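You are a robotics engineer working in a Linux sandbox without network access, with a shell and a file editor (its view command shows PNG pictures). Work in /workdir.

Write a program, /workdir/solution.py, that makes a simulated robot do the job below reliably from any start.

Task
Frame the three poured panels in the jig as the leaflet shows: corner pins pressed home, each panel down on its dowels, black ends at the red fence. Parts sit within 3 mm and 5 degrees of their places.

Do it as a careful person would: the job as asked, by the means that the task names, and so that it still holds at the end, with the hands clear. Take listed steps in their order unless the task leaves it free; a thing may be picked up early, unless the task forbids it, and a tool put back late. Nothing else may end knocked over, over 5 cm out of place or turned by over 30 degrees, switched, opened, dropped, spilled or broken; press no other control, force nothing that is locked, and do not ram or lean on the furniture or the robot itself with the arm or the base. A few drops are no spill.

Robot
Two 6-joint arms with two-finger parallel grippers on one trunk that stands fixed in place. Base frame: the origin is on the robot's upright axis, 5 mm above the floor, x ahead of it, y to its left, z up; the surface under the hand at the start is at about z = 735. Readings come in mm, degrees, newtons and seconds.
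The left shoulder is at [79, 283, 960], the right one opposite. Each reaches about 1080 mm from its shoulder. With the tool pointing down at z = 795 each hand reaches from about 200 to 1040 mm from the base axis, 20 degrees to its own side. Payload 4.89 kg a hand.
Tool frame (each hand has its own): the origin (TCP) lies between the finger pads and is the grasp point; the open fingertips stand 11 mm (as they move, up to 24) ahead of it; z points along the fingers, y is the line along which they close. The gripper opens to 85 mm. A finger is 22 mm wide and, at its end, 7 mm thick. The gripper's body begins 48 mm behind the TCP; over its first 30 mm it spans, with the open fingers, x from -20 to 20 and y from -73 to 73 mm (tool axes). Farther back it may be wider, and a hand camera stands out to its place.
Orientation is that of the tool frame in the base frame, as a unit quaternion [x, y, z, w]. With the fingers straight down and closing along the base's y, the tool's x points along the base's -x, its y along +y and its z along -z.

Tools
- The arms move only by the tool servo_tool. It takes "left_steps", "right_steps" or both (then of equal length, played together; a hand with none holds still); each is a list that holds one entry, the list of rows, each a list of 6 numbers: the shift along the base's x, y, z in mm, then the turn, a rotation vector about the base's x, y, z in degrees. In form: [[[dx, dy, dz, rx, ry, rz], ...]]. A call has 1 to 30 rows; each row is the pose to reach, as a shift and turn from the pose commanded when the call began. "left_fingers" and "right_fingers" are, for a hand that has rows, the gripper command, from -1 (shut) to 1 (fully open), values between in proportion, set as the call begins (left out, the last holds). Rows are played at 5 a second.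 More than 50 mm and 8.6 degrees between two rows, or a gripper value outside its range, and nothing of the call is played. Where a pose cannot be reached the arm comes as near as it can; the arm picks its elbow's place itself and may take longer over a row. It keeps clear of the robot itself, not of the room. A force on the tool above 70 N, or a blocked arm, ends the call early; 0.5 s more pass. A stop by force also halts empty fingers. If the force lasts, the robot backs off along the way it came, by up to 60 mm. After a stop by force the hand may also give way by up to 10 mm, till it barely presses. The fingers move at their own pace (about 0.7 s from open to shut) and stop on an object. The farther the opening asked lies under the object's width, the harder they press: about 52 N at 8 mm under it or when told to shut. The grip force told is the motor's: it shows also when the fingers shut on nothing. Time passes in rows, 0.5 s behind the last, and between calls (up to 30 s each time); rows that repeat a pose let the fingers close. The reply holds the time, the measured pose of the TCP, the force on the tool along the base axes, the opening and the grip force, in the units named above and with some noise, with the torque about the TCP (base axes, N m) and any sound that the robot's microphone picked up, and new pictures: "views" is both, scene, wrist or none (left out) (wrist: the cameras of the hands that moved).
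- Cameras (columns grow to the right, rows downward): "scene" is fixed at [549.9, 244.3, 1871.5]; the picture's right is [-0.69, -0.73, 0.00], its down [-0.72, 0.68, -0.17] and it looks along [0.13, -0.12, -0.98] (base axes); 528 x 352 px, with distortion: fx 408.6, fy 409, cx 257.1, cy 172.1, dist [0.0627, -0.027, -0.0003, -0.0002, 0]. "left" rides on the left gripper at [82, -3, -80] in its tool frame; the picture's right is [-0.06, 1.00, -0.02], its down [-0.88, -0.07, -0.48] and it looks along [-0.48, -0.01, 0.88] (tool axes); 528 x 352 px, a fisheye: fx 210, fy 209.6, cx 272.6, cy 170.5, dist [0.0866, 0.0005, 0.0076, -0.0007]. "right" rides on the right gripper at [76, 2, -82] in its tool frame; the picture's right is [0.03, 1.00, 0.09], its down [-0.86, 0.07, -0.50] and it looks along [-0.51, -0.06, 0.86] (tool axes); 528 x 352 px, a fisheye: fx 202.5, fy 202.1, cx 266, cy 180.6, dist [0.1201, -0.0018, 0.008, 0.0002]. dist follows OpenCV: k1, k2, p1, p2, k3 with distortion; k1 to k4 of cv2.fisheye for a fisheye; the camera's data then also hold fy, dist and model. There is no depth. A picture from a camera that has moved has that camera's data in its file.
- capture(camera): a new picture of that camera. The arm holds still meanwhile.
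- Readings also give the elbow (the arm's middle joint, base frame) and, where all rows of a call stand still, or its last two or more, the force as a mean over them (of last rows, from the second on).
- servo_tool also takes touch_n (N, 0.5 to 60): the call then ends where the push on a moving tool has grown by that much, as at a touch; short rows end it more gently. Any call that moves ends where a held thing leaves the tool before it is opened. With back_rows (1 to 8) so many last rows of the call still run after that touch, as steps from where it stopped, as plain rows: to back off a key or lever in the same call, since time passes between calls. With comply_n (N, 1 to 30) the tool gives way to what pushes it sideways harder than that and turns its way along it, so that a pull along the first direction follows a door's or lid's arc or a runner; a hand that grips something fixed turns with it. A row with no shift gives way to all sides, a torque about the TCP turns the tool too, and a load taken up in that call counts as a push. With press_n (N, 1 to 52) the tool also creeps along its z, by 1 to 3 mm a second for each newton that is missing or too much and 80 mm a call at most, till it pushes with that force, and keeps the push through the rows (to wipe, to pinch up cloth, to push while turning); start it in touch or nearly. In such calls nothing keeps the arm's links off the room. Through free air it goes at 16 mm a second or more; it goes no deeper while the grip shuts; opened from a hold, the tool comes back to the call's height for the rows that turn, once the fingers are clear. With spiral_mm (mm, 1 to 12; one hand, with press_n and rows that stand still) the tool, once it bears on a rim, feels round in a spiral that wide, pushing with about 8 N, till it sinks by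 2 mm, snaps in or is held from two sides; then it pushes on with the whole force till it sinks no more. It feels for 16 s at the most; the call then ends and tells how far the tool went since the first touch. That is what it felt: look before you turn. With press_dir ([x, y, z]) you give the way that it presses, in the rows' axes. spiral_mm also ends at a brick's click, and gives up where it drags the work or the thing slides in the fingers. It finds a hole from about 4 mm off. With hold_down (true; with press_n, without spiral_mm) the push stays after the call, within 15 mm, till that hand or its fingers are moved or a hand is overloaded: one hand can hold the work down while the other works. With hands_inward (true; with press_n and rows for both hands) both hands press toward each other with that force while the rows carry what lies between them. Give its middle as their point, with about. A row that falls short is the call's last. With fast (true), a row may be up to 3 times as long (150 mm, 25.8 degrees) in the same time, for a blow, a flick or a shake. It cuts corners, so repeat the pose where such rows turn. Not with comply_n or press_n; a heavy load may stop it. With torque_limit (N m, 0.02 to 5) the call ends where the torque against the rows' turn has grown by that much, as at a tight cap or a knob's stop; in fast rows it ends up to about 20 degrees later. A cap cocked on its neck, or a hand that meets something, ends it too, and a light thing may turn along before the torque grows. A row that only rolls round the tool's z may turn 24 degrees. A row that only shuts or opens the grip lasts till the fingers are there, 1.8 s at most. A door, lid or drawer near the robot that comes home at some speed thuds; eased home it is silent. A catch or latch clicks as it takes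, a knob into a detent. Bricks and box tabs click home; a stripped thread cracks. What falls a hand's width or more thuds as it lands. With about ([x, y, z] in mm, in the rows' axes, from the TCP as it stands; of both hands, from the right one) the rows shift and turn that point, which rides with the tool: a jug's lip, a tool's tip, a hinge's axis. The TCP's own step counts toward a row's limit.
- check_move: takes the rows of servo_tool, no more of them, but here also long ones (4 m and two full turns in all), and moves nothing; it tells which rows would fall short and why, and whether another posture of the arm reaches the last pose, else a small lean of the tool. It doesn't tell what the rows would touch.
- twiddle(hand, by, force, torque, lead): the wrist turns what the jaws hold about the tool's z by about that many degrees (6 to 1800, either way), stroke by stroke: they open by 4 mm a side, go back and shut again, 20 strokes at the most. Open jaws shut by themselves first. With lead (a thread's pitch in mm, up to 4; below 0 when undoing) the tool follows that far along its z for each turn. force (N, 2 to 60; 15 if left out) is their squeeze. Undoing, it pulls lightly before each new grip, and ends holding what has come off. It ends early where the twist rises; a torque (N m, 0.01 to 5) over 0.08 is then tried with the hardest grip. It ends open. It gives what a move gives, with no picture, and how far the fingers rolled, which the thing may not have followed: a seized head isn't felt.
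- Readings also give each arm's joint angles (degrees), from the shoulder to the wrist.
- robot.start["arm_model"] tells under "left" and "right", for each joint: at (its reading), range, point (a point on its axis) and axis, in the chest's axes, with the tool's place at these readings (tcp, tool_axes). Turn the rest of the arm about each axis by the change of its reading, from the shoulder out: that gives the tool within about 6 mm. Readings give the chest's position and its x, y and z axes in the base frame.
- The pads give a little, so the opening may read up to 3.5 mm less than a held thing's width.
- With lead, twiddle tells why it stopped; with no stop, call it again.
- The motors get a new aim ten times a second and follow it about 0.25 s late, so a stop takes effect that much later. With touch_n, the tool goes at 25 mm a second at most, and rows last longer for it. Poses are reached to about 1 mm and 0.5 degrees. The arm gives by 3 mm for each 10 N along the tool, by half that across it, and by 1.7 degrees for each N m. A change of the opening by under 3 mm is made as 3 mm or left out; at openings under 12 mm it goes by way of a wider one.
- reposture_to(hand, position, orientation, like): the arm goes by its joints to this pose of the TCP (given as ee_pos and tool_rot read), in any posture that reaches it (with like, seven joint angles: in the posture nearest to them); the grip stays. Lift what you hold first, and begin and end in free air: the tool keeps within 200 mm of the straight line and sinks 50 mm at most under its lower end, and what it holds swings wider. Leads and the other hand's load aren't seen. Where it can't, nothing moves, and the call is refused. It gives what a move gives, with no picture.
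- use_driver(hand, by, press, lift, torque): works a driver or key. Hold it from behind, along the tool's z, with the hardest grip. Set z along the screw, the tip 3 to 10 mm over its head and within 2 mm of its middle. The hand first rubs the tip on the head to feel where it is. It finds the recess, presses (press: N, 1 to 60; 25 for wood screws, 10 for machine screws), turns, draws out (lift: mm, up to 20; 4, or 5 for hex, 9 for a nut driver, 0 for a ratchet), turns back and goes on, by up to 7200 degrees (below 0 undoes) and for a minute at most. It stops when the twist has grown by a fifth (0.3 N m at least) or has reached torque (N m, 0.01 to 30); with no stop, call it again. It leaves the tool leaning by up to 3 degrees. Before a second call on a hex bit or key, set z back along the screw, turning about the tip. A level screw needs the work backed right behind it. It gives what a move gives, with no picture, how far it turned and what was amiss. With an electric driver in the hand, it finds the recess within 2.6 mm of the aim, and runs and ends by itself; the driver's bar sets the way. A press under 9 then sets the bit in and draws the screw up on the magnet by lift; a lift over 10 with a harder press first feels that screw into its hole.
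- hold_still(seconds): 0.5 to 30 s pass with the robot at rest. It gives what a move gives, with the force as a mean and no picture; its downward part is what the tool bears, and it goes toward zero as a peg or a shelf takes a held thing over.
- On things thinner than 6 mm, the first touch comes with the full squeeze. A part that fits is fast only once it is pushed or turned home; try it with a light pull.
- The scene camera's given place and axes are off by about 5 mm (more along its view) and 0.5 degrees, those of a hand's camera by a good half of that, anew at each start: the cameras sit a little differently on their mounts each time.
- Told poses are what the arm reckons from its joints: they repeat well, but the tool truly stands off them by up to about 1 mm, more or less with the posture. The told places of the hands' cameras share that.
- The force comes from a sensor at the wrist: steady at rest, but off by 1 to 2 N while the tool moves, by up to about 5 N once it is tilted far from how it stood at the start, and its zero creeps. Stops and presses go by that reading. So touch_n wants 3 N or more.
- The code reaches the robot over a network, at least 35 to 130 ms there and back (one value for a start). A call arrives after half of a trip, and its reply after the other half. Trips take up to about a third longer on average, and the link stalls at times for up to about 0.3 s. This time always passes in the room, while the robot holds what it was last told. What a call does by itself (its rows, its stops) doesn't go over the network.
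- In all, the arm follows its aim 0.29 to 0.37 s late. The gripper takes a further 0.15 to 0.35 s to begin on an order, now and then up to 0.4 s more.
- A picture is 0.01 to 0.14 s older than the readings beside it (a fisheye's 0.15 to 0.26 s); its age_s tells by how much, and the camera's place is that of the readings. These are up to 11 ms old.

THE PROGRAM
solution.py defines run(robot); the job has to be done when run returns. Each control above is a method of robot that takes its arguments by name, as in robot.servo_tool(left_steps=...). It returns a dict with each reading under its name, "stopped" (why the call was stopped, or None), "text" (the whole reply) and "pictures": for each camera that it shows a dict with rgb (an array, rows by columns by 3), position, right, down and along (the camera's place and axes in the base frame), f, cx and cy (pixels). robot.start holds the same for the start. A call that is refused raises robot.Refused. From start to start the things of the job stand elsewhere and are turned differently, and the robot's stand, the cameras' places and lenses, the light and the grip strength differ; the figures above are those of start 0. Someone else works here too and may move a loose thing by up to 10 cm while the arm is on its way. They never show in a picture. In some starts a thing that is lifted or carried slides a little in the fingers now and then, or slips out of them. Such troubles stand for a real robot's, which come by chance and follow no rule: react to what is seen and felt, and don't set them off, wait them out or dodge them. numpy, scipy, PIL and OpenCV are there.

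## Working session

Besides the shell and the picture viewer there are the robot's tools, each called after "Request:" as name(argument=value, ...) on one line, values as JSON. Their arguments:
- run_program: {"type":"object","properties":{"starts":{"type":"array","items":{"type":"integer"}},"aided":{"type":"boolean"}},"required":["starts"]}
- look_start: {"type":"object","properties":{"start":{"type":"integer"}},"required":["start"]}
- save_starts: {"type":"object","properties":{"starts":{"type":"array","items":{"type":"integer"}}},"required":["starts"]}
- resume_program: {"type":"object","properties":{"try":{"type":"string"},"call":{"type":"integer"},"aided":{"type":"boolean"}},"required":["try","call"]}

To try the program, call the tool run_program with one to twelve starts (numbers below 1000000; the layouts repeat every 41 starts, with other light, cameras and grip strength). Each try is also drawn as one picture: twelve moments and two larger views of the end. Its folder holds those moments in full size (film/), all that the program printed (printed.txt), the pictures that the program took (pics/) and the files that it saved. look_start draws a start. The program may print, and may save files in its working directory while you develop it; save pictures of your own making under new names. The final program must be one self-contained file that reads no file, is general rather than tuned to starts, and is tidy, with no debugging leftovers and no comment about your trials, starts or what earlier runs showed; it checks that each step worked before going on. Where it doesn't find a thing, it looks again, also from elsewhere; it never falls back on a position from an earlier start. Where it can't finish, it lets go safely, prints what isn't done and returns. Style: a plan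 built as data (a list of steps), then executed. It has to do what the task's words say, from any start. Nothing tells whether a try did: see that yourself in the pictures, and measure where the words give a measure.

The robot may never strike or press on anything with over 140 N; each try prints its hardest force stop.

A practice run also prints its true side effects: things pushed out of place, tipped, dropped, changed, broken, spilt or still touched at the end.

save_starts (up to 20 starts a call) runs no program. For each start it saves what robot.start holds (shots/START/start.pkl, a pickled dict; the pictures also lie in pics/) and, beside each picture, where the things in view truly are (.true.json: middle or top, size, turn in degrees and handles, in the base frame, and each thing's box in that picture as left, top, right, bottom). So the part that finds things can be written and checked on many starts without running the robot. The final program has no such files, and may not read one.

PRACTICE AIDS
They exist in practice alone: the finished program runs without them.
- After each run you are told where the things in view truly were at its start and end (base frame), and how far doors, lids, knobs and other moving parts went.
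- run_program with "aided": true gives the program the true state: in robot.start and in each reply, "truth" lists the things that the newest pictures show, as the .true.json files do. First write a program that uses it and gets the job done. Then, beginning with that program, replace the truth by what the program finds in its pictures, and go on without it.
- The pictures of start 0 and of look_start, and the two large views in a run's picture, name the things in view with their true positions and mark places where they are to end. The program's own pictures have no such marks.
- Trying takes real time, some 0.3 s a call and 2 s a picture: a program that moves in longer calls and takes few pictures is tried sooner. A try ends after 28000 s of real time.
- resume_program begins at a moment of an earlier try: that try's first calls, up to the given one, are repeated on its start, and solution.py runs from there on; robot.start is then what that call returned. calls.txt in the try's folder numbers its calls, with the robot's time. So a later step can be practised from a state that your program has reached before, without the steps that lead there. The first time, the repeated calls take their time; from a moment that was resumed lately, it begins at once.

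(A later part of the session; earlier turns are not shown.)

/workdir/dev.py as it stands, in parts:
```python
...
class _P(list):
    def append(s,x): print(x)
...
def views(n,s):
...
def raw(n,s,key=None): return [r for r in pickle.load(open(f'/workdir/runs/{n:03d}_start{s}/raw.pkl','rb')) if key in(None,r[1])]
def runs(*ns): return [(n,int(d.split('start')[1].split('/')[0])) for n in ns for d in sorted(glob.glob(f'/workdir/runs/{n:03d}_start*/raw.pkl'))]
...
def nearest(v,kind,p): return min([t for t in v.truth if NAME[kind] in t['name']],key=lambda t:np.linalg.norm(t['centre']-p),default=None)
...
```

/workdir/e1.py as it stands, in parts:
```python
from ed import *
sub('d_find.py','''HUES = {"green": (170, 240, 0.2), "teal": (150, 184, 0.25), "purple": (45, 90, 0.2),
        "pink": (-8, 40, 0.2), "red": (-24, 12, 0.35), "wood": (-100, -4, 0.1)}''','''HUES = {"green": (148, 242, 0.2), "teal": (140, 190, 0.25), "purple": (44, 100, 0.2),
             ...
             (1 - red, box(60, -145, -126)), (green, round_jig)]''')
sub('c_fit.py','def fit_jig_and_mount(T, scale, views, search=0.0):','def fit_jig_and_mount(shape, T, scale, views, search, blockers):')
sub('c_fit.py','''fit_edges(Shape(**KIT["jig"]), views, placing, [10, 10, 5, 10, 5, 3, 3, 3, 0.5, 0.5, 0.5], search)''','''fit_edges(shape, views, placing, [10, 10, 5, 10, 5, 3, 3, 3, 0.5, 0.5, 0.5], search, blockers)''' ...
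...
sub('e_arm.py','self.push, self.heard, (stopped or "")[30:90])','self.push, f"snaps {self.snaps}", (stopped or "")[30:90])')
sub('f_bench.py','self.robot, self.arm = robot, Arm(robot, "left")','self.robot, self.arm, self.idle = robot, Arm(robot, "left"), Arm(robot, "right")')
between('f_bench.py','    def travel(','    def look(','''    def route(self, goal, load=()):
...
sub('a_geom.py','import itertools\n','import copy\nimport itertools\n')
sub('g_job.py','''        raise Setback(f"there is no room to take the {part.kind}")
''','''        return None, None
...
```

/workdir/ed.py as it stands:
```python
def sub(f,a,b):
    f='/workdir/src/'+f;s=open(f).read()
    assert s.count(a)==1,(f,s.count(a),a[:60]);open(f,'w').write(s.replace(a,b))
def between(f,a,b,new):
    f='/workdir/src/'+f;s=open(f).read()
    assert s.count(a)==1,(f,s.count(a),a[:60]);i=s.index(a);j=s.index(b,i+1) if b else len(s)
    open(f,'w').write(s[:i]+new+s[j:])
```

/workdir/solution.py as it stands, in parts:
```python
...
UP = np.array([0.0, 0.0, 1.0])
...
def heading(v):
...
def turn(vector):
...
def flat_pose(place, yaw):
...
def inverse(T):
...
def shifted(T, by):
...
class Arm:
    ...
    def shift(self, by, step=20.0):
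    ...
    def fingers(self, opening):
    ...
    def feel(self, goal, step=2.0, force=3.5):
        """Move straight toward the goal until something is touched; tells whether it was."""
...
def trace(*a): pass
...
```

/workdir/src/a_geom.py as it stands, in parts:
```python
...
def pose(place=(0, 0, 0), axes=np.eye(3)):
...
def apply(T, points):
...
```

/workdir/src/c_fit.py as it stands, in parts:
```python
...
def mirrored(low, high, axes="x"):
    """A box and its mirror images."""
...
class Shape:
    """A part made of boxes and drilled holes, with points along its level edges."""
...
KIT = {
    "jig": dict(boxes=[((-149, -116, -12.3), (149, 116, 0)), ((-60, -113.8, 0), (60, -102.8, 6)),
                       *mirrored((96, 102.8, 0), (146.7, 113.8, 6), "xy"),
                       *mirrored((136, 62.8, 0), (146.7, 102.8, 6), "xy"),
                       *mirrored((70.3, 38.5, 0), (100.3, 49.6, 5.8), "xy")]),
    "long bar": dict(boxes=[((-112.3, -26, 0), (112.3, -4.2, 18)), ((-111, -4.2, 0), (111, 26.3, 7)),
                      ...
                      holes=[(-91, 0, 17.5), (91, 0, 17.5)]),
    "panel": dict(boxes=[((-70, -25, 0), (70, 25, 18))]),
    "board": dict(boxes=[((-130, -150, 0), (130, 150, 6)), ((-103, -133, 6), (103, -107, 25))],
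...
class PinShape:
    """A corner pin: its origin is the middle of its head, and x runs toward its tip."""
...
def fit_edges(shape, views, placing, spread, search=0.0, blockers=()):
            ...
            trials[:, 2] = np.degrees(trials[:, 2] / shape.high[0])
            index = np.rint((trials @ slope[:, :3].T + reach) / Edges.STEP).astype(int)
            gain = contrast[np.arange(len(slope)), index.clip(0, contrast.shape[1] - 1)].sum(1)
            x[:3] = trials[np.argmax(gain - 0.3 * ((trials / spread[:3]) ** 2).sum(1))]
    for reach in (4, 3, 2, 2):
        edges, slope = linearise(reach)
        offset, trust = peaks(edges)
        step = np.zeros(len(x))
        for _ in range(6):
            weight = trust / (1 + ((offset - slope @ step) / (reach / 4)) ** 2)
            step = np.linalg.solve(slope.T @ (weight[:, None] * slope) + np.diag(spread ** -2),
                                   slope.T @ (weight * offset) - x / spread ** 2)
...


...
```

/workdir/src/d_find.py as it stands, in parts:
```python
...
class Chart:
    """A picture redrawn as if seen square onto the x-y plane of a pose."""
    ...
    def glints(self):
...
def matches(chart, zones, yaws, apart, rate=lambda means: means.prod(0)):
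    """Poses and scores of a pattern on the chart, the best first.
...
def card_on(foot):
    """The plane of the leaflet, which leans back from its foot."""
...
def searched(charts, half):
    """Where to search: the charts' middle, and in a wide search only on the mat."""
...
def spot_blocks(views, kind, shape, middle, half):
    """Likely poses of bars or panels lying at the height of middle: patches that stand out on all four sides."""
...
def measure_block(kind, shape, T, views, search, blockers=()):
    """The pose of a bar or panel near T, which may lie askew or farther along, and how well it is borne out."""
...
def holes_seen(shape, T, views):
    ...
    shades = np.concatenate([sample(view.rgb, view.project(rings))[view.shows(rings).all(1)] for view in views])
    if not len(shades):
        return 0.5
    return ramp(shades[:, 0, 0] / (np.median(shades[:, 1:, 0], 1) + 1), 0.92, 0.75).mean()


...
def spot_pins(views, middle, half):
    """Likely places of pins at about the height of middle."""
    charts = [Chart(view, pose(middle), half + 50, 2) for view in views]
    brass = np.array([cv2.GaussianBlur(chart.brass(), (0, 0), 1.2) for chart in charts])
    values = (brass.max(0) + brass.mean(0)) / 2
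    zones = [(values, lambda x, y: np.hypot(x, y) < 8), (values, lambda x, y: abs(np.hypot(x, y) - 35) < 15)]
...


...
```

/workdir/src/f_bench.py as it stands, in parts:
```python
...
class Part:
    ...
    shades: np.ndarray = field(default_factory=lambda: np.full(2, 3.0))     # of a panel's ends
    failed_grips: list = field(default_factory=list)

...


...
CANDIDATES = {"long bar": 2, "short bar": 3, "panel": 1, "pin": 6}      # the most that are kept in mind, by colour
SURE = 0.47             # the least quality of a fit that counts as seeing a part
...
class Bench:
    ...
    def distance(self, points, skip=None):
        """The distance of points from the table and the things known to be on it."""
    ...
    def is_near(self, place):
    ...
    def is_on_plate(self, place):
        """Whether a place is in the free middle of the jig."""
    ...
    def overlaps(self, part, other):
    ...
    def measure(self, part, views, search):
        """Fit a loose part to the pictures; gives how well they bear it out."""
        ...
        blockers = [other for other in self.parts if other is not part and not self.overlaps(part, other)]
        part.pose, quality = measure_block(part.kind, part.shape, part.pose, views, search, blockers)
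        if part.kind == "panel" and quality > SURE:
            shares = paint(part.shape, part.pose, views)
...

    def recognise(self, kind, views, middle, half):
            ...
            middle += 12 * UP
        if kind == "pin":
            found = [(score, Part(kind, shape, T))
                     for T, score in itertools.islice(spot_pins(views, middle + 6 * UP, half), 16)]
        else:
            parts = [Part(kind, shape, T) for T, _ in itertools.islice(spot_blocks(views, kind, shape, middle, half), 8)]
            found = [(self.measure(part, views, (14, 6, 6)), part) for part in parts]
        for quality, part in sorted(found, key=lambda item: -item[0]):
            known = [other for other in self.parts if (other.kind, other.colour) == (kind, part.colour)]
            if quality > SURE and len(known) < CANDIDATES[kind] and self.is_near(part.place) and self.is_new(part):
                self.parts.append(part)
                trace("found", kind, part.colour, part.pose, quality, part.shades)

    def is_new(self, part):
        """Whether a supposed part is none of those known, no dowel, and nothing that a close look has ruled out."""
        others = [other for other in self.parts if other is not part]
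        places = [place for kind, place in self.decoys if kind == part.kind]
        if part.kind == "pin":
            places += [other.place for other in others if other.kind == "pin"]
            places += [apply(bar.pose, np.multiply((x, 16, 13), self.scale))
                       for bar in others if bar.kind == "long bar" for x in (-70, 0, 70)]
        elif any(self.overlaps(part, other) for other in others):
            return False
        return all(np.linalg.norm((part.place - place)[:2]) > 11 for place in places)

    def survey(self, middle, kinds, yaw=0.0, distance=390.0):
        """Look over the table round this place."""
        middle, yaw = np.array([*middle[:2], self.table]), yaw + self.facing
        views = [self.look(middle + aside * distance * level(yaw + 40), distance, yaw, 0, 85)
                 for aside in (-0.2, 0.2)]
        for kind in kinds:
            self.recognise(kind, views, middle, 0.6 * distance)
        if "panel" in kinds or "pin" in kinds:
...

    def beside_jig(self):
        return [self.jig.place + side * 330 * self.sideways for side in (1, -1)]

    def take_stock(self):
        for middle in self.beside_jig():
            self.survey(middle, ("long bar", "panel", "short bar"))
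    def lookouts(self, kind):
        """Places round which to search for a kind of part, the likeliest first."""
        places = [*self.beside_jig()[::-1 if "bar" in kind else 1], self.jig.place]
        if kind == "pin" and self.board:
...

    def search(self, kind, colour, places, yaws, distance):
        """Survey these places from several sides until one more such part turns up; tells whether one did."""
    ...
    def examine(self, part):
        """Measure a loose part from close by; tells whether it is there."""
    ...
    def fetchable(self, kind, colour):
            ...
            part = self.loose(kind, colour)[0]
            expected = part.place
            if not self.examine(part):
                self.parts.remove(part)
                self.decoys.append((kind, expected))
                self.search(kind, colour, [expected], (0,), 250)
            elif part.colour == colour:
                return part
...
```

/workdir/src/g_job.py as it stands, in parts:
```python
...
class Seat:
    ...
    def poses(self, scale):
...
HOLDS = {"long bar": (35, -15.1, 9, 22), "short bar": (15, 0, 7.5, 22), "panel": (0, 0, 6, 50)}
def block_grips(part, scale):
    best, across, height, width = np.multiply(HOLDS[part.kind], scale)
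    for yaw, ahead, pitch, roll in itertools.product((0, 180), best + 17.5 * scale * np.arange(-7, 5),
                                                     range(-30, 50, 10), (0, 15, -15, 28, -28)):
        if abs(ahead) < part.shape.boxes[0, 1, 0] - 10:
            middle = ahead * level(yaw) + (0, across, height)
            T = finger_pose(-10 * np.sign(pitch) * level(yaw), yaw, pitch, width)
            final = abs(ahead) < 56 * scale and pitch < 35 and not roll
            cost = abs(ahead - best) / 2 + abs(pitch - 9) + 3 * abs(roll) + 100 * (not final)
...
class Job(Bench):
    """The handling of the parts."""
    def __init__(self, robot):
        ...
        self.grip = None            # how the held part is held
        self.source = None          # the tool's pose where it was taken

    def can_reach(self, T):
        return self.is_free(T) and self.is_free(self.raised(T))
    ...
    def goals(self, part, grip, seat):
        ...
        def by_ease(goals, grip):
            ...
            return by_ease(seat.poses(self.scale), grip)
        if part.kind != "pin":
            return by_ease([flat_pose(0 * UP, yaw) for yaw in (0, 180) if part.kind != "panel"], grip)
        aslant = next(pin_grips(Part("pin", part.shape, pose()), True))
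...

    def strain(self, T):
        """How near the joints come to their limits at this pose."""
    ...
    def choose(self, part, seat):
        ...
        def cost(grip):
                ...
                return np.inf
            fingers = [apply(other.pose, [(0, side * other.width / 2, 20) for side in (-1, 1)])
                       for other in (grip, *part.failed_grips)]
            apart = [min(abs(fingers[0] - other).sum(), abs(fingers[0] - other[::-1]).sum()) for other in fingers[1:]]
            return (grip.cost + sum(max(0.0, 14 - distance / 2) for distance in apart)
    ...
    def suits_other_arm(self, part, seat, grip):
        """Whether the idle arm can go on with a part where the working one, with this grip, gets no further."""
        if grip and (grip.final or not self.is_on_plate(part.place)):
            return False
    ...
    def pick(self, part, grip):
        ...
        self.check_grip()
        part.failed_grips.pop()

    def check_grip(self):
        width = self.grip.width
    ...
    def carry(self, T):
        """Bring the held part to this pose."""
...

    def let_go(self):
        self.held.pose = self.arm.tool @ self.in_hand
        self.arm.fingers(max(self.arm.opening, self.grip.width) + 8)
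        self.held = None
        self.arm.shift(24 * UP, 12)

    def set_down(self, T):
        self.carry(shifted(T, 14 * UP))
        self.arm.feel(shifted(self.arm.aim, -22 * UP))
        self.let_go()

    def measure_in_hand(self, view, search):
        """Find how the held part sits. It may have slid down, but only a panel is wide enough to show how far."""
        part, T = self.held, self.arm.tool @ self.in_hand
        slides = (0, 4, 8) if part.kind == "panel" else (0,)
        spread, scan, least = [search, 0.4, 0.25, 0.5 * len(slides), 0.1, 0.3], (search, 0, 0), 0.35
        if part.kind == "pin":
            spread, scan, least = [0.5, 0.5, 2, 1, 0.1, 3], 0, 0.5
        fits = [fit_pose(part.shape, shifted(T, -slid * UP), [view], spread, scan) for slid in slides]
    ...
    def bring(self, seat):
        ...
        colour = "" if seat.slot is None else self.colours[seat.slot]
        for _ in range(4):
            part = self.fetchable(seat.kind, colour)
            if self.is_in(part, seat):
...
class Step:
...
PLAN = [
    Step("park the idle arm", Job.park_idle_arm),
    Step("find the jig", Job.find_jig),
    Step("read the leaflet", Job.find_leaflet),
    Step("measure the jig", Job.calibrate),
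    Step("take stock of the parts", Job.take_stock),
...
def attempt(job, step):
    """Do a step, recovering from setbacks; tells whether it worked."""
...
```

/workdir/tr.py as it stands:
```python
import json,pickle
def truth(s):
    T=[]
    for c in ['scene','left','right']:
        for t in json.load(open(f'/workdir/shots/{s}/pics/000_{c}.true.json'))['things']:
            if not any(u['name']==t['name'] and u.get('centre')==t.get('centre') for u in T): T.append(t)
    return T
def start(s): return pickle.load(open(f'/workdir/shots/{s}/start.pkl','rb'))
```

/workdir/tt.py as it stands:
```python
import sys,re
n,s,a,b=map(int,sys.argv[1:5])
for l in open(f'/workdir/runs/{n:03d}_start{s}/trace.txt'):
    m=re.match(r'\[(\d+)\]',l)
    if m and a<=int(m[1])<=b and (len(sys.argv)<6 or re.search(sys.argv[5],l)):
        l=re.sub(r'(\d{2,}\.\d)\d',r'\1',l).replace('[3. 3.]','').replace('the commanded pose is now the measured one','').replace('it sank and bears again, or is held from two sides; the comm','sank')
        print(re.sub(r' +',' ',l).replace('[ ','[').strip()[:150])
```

View /workdir/o.png

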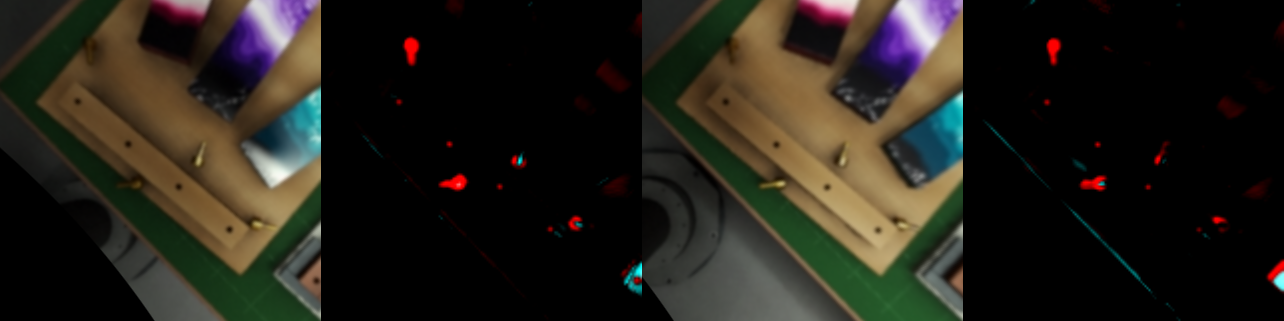

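```bash
cd /workdir && cat > t23.py <<'E'
from dev import *
import collections
S=collections.defaultdict(list);ex=[[],[]]
def spot(views,middle,half,mode):
    charts = [Chart(view, pose(middle), half + 50, 2) for view in views]
    def m(c):
        b=c.brass()
        if mode==1: return np.maximum(b,c.glints())
        if mode==2: return np.minimum(b+c.glints(),1)
        return b
    brass = np.array([cv2.GaussianBlur(np.float32(m(chart)), (0, 0), 1.2) for chart in charts])
    values = (brass.max(0) + brass.mean(0)) / 2
    zones = [(values, lambda x, y: np.hypot(x, y) < 8), (values, lambda x, y: abs(np.hypot(x, y) - 35) < 15)]
    return matches(charts[0], zones, [0], 19, lambda means: searched(charts, half) * (means[0] - 1.5 * means[1]))
for n,s in runs(17,18,19):
    R=raw(n,s);k0=[r[0] for r in R if r[1]=='STEP' and 'pin' in r[2]]
    if not k0: continue
    V=views(n,s);vs=[V[k] for k in sorted(k for k in V if k>k0[0])[:2]];B=[r for r in R if r[1]=='board' and r[3]>.35][0][2];m=apply(B,(0,-120,12))
    P=np.array([t['centre'] for v in vs for t in v.truth if 'corner' in t['name']])
    for mode in (0,1,2):
        got=[]
        for T,q in itertools.islice(spot(vs,m,186,mode),10):
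            d=np.linalg.norm((P-T[:3,3])[:,:2],axis=1)
            if d.min()<16: got.append(q)
            elif d.min()>26: S[mode,'false'].append(q)
        S[mode,'true']+=(got+[0]*4)[:4]
    for r in R:
        if r[1]=='examined' and r[2]=='pin':
            v=V[max(k for k in V if k<=r[0])];t=nearest(v,'pin',r[4][:3,3]);ex[int(t is not None and np.linalg.norm(t['centre']-r[4][:3,3])<16)].append(r[5])
for k in sorted(S): a=np.sort(S[k]);print(k,a[:12] if k[1]=='true' else a[-12:])
print('examined false',np.sort(ex[0]),'true',np.sort(ex[1])[:12],len(ex[1]))
E
python3 t23.py
```

```text
(0, 'false') [0.21 0.22 0.22 0.22 0.22 0.23 0.24 0.25 0.27 0.28 0.3  0.41]
(0, 'true') [0.   0.   0.   0.26 0.28 0.36 0.37 0.38 0.42 0.44 0.45 0.45]
(1, 'false') [0.22 0.22 0.22 0.22 0.23 0.23 0.24 0.25 0.27 0.28 0.3  0.41]
(1, 'true') [0.   0.   0.   0.34 0.39 0.39 0.42 0.43 0.45 0.45 0.46 0.48]
(2, 'false') [0.22 0.22 0.22 0.22 0.23 0.23 0.24 0.25 0.27 0.28 0.3  0.41]
(2, 'true') [0.   0.   0.   0.35 0.39 0.4  0.44 0.44 0.45 0.46 0.48 0.48]
examined false [0.09 0.43 0.58] true [0.54 0.58 0.59 0.6  0.6  0.61 0.63 0.64 0.64 0.65 0.66 0.66] 211
```

```bash
cd /workdir && python3 tt.py 19 720 353 390 | cut -c1-110 | head -12; python3 - <<'E'
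from dev import *
V=views(19,720);ks=sorted(k for k in V if k<=358)[-2:];W=views(19,239);k2=sorted(k for k in W if k>112)
cv2.imwrite('o.png',np.hstack([cv2.resize(v.raw,None,fx=.75,fy=.75) for v in (V[ks[0]],V[ks[1]],W[k2[0]])]))
for t in V[ks[-1]].truth:
    if np.hypot(t['centre'][0]-737,t['centre'][1]+641)<260: print(t['name'],t['centre'],t.get('size'))
E
python3 tt.py 19 239 105 200 'SETB|found|exam' | cut -c1-100
```

```text
[353] found pin [668.9 -624.5 748.6 0. 0. 0. ] 0.588
[353] board [738.1 -538.1 736.6 -126.7 -0. -0. ] 0.052 [0.0, 0.01, 0.0, 0.05]
[358] SETBACK stopped in row 9 (right hand): the arm was blocked;
[359] STEP seat the far right pin
[359] change arms
[382] calibrated [672.5 -64.9 750.6 -137.0 0. 0.06] 1.052 [2.52 0.47 4.55 0.12 0.28 -0.11] 0.833 left
[382] by view [0.78 0.8 0.92 0.89 0.83]
[382] SETBACK no place to look from
[383] STEP seat the far right pin
[383] SETBACK no place to look from
[384] STEP seat the far right pin
[384] SETBACK no place to look from
yellow towel [641.0, -539.0, 758.0] None
[114] found short bar [517.6 660.5 754.1 175.9 -0.94 -9.78] 0.625
[120] examined short bar [526.8 655.1 754.5 175.5 0.01 14.8] 0.29
[132] examined short bar [616.2 846.7 750.2 178.9 -1.83 9.47] 0.816
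[195] found short bar [535.3 654.6 751.6 -4.17 -1.3 -8.64] 0.522
```

View /workdir/o.png

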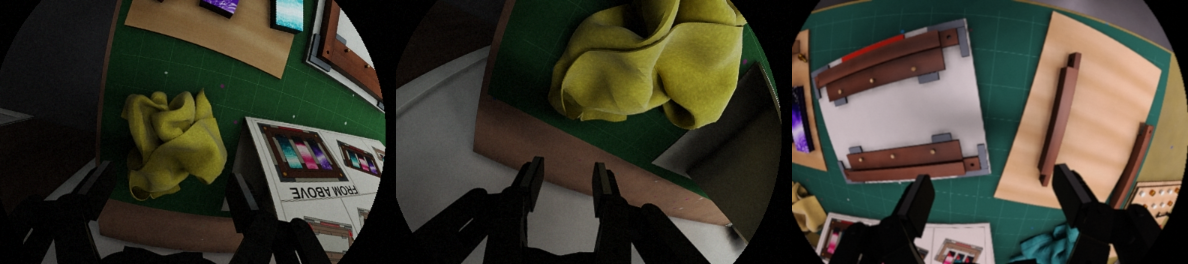

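```bash
cd /workdir && python3 - <<'E'
from ed import *
sub('c_fit.py','''    "panel": dict(''','''    "bar on its side": dict(boxes=[((-79.5, -9, 0), (79.5, 9, 21.8)), *mirrored((79.5, 0, 0), (102, 9, 21.8))]),
    "bar on its back": dict(boxes=[((-79.5, -10.9, 0), (79.5, 10.9, 18)), *mirrored((79.5, -10.9, 0), (102, 10.9, 9))],
                            holes=[(-91, 0, 8.5), (91, 0, 8.5)]),
    "panel": dict(''')
sub('d_find.py','''    brass = np.array([cv2.GaussianBlur(chart.brass(), (0, 0), 1.2) for chart in charts])
''','''    brass = np.array([cv2.GaussianBlur(np.minimum(chart.brass() + chart.glints(), 1), (0, 0), 1.2) for chart in charts])
''')
sub('d_find.py','''    if not len(shades):
        return 0.5
''','''    if not len(shades):
        return 0.5 if len(shape.holes) else 0.8
''')
sub('f_bench.py','''    failed_grips: list''','''    toppled: bool = False                                           # a short bar on its side or its back
    failed_grips: list''')
sub('f_bench.py','''        part.pose, quality = measure_block(part.kind, part.shape, part.pose, views, search, blockers)
''','''        start, part.shape, part.toppled = part.pose, self.shapes[part.kind], False
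        part.pose, quality = measure_block(part.kind, part.shape, start, views, search, blockers)
        if part.kind == "short bar" and 0.15 < quality < 0.75:
            for name, yaw in (("bar on its side", 0), ("bar on its side", 180), ("bar on its back", 0)):
                guess = flat_pose(start[:3, 3], heading(start[:3, 0]) + yaw)
                T, other = measure_block(part.kind, self.shapes[name], guess, views, search, blockers)
                trace("_variant", name, yaw, other, quality)
                if other > quality + 0.05 * (not part.toppled):
                    part.shape, part.pose, part.toppled, quality = self.shapes[name], T, True, other
''')
between('f_bench.py','''        if kind == "pin":
            found = [''','    def survey(','''        if kind == "pin":
            spots = itertools.islice(spot_pins(views, middle + 6 * UP, half), 16)
            found = [Part(kind, shape, T) for T, score in spots if score > 0.3]
        else:
            spots = itertools.islice(spot_blocks(views, kind, shape, middle, half), 8)
            quality = {part: self.measure(part, views, (14, 6, 6)) for part in (Part(kind, shape, T) for T, _ in spots)}
            found = [part for part in sorted(quality, key=quality.get, reverse=True) if quality[part] > SURE]
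        for part in found:
            known = [other for other in self.parts if (other.kind, other.colour) == (kind, part.colour)]
            if len(known) < CANDIDATES[kind] and self.is_likely(part) and self.is_new(part):
                self.parts.append(part)
                trace("found", kind, part.colour, part.pose, kind == "pin" or quality[part], part.toppled)

    def is_likely(self, part):
        """Whether a supposed part lies near enough to where its kind is laid out, or to the jig."""
        places = self.lookouts(part.kind)[:2]
        return self.is_near(part.place) and any(np.linalg.norm(part.place - place) < 330 for place in places)

    def is_new(self, part):
        """Whether a supposed part is none of those known, no dowel, and nothing that a close look has ruled out."""
        others = [other for other in (self.board, *self.parts) if other and other is not part]
        places = [place for kind, place in self.decoys if kind == part.kind]
        if part.kind == "pin":
            places += [other.place for other in others if other.kind == "pin"]
            places += [apply(bar.pose, np.multiply((x, 16, 13), self.scale))
                       for bar in others if bar.kind == "long bar" for x in (-70, 0, 70)]
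        elif any(self.overlaps(part, other) for other in others):
            return False
        return all(np.linalg.norm((part.place - place)[:2]) > 11 for place in places)

''')
between('f_bench.py','''        places = [*self.beside_jig()[::-1''','    def search(','''        left, right = self.beside_jig()
        if kind == "pin" and self.board:
            return [apply(self.board.pose, (0, -120, 0)), self.jig.place, right]
        return [left, self.jig.place, right] if "bar" in kind else [right, self.jig.place, left]

''')
sub('f_bench.py','for side in (1, -1)]\n\n    def take_stock','for side in (-1, 1)]\n\n    def take_stock')
sub('f_bench.py','for middle in self.beside_jig():','for middle in reversed(self.beside_jig()):')
sub('f_bench.py','''        places = self.lookouts(part.kind)[:2]
''','''        places = self.lookouts(part.kind)[:2 if part.kind == "pin" else 3]
''')
sub('f_bench.py','''            expected = part.place
            if not self.examine(part):
                self.parts.remove(part)
                self.decoys.append((kind, expected))
                self.search(kind, colour, [expected], (0,), 250)
''','''            expected, is_there = part.place, False
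            try:
                is_there = self.examine(part)
            finally:
                if not is_there:
                    self.parts.remove(part)
            if not is_there:
                self.decoys.append((kind, expected))
                self.search(kind, colour, [expected], (0,), 250)
''')
sub('g_job.py','''    best, across, height, width = np.multiply(HOLDS[part.kind], scale)
''','''    best, across, height, width = np.multiply(HOLDS[part.kind], scale)
    if part.toppled:
        best, height, width = 0, part.shape.high[2] - 9, 2 * part.shape.high[1]
''')
sub('g_job.py','pitch < 35 and not roll','pitch < 35 and not (roll or part.toppled)')
sub('g_job.py','''        self.source = None          # the tool's pose where it was taken
''','''        self.source = None          # the tool's pose where it was taken
        self.vacated = []           # places from which parts were taken
''')
sub('g_job.py','''        if part.kind != "pin":
            return by_ease([flat_pose(0''','''        if part.toppled:
            return by_ease([inverse(self.jig.pose) @ T for T in self.tipping_poses(part)], grip)
        if part.kind != "pin":
            return by_ease([flat_pose(0''')
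sub('g_job.py','''    def strain(self''','''    def tipping_poses(self, part):
        """Poses over free ground in which a toppled bar leans so far that it falls onto its next face."""
        length, width, height = part.shape.high
        leaning = pose((width + 4 + 12 * (2 * width > height)) * UP, turn([heading((height, 2 * width)) + 13, 0, 0]))
        room = np.array([(x, y, 14) for x in np.linspace(-length, length, 15) for y in (-25, -10, 5)])
        spots = [flat_pose(place, yaw) for place in (part.place, *self.vacated) for yaw in range(0, 360, 15)]
        return [T @ leaning for T in spots if self.distance(apply(T, room), part).min() > 10]

    def strain(self''')
sub('g_job.py','''        part.failed_grips.pop()
''','''        part.failed_grips.pop()
        self.vacated.append(part.place)
''')
between('g_job.py','    def let_go(','    def measure_in_hand','''    def let_go(self):
        arm, part = self.arm, self.held
        part.pose = arm.tool @ self.in_hand
        arm.fingers(max(arm.opening, self.grip.width) + 8)
        self.held = None
        if part.toppled:            # draw the lower finger out from under it
            arm.shift(-24 * arm.tool[:3, 2], 4)
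            part.pose = flat_pose(apply(part.pose, (0, -8, 12)) - 4 * UP, heading(part.pose[:3, 0]))
        arm.shift(24 * UP, 12)

    def set_down(self, T):
        self.carry(shifted(T, 14 * UP))
        self.arm.feel(shifted(self.arm.aim, (-36 if self.held.toppled else -22) * UP))
        if self.held.toppled:
            self.arm.shift(2 * UP)
        self.let_go()

''')
sub('g_job.py','''        for _ in range(4):
            part = self.fetchable''','''        for _ in range(6):
            part = self.fetchable''')
sub('g_job.py','if grip and (grip.final or not self.is_on_plate(part.place)):','if grip and (grip.final or part.toppled or not self.is_on_plate(part.place)):')
E
cat > mkres.py <<'E'
"""mkres.py RUN START CALL NSEATED NSTEPS [extra code]: solution.py that resumes with the state rebuilt"""
from dev import *
import os
n,s,call,k,m=map(int,sys.argv[1:6]);R=[r for r in raw(n,s) if r[0]<=call];last=lambda key:[r for r in R if r[1]==key][-1]
c=last('calibrated');J=([c[2]]+[r[4] for r in R if r[1] in('_aim','_inspect')])[-1]
vac=[r[4][:3,3].tolist() for r in R if r[1]=='examined' and r[5]>.6]
os.system('sh build.sh')
open('solution.py','a').write(f'''
def _run(robot):
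    job=Job(robot);sc=job.scale={c[3]};job.arm.mount_error=np.array({c[4].tolist()});J=np.array({J.tolist()})
    job.shapes={{"pin": PinShape(sc), **{{kind: Shape(**sizes, scale=sc) for kind, sizes in KIT.items()}}}}
    job.jig=Part("jig",job.shapes["jig"],J);job.table=J[2,3]-12*sc;job.colours={last('leaflet')[2]};job.vacated=list(np.array({vac}))
    job.leaflet=Part("leaflet", Shape([((-245, 0, -200), (245, 345, 15))]),card_on(np.array({last('foot')[2].tolist()})))
    for st in PLAN[5:5+{k}]:
        seat=st.arguments[0];job.parts.append(Part(seat.kind,job.shapes[seat.kind],J@seat.poses(sc)[0],job.colours[seat.slot] if seat.slot is not None else "",seat))
    {sys.argv[6] if len(sys.argv)>6 else ''}
    for st in [PLAN[4],*PLAN[5+{k}:5+{k+m}],PLAN[-1]]:
        if not attempt(job,Step(st.name,st.action,st.arguments,3)): break
''')
E
python3 mkres.py 19 239 189 3 1; sed -n '186,190p' runs/019_start239/calls.txt
```

```text
186 286.3 s capture
187 286.4 s check_move
188 288.3 s servo_tool
189 288.4 s capture
190 289.6 s check_move
```

Request:
resume_program(try="019_start239", call=188, aided=true)

```text
start 239: the program ran to its end; ended at 394 s after 59 calls; force stops 0; side effects: none; picture: runs/021_start239/film.png
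truly, at the start (base frame, mm): framing jig middle [535.0, 390.0, 756.0], turned -77.0 degrees; long frame bar middle [536.0, 721.0, 763.0], turned 162.0 degrees; short frame bar middle [616.0, 849.0, 760.0], turned 179.0 degrees; long frame bar middle [507.0, 638.0, 763.0], turned 170.0 degrees; short frame bar middle [542.0, 797.0, 763.0], turned 150.0 degrees; purple poured panel middle [549.0, 148.0, 762.0], turned -89.0 degrees; teal poured panel middle [566.0, -15.0, 762.0], turned 103.0 degrees; pink poured panel middle [540.0, 68.0, 762.0], turned -76.0 degrees; corner pin middle [423.0, 186.0, 760.0], turned 54.0 degrees; corner pin middle [418.0, 117.0, 760.0], turned -123.0 degrees; corner pin middle [435.0, 72.0, 760.0], turned 44.0 degrees; corner pin middle [428.0, 19.0, 760.0], turned -86.0 degrees; panel board middle [519.0, 61.0, 760.0], turned -89.0 degrees; yellow towel middle [831.0, 20.0, 771.0], its own corners [[735.0, 63.0, 769.0], [792.0, -41.0, 748.0], [931.0, 32.0, 748.0], [773.0, 89.0, 748.0]], 19% lying open; frame bar board middle [539.0, 726.0, 750.0], turned -101.0 degrees
truly, at the end (base frame, mm): framing jig middle [535.0, 391.0, 756.0], turned -77.0 degrees; long frame bar middle [611.0, 409.0, 768.0], turned 103.0 degrees; short frame bar middle [507.0, 515.0, 768.0], turned -167.0 degrees; long frame bar middle [458.0, 375.0, 768.0], turned -77.0 degrees; short frame bar middle [563.0, 268.0, 768.0], turned -167.0 degrees; purple poured panel middle [549.0, 148.0, 762.0], turned -89.0 degrees; teal poured panel middle [566.0, -15.0, 762.0], turned 103.0 degrees; pink poured panel middle [540.0, 68.0, 762.0], turned -76.0 degrees; corner pin middle [423.0, 186.0, 760.0], turned 54.0 degrees; corner pin middle [418.0, 117.0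, 760.0], turned -123.0 degrees; corner pin middle [435.0, 72.0, 760.0], turned 44.0 degrees; corner pin middle [428.0, 19.0, 760.0], turned -86.0 degrees; framing leaflet middle [879.0, 372.0, 887.0], turned -80.0 degrees; frame bar board middle [539.0, 726.0, 750.0], turned -101.0 degrees; panel board middle [519.0, 61.0, 760.0], turned -89.0 degrees
```

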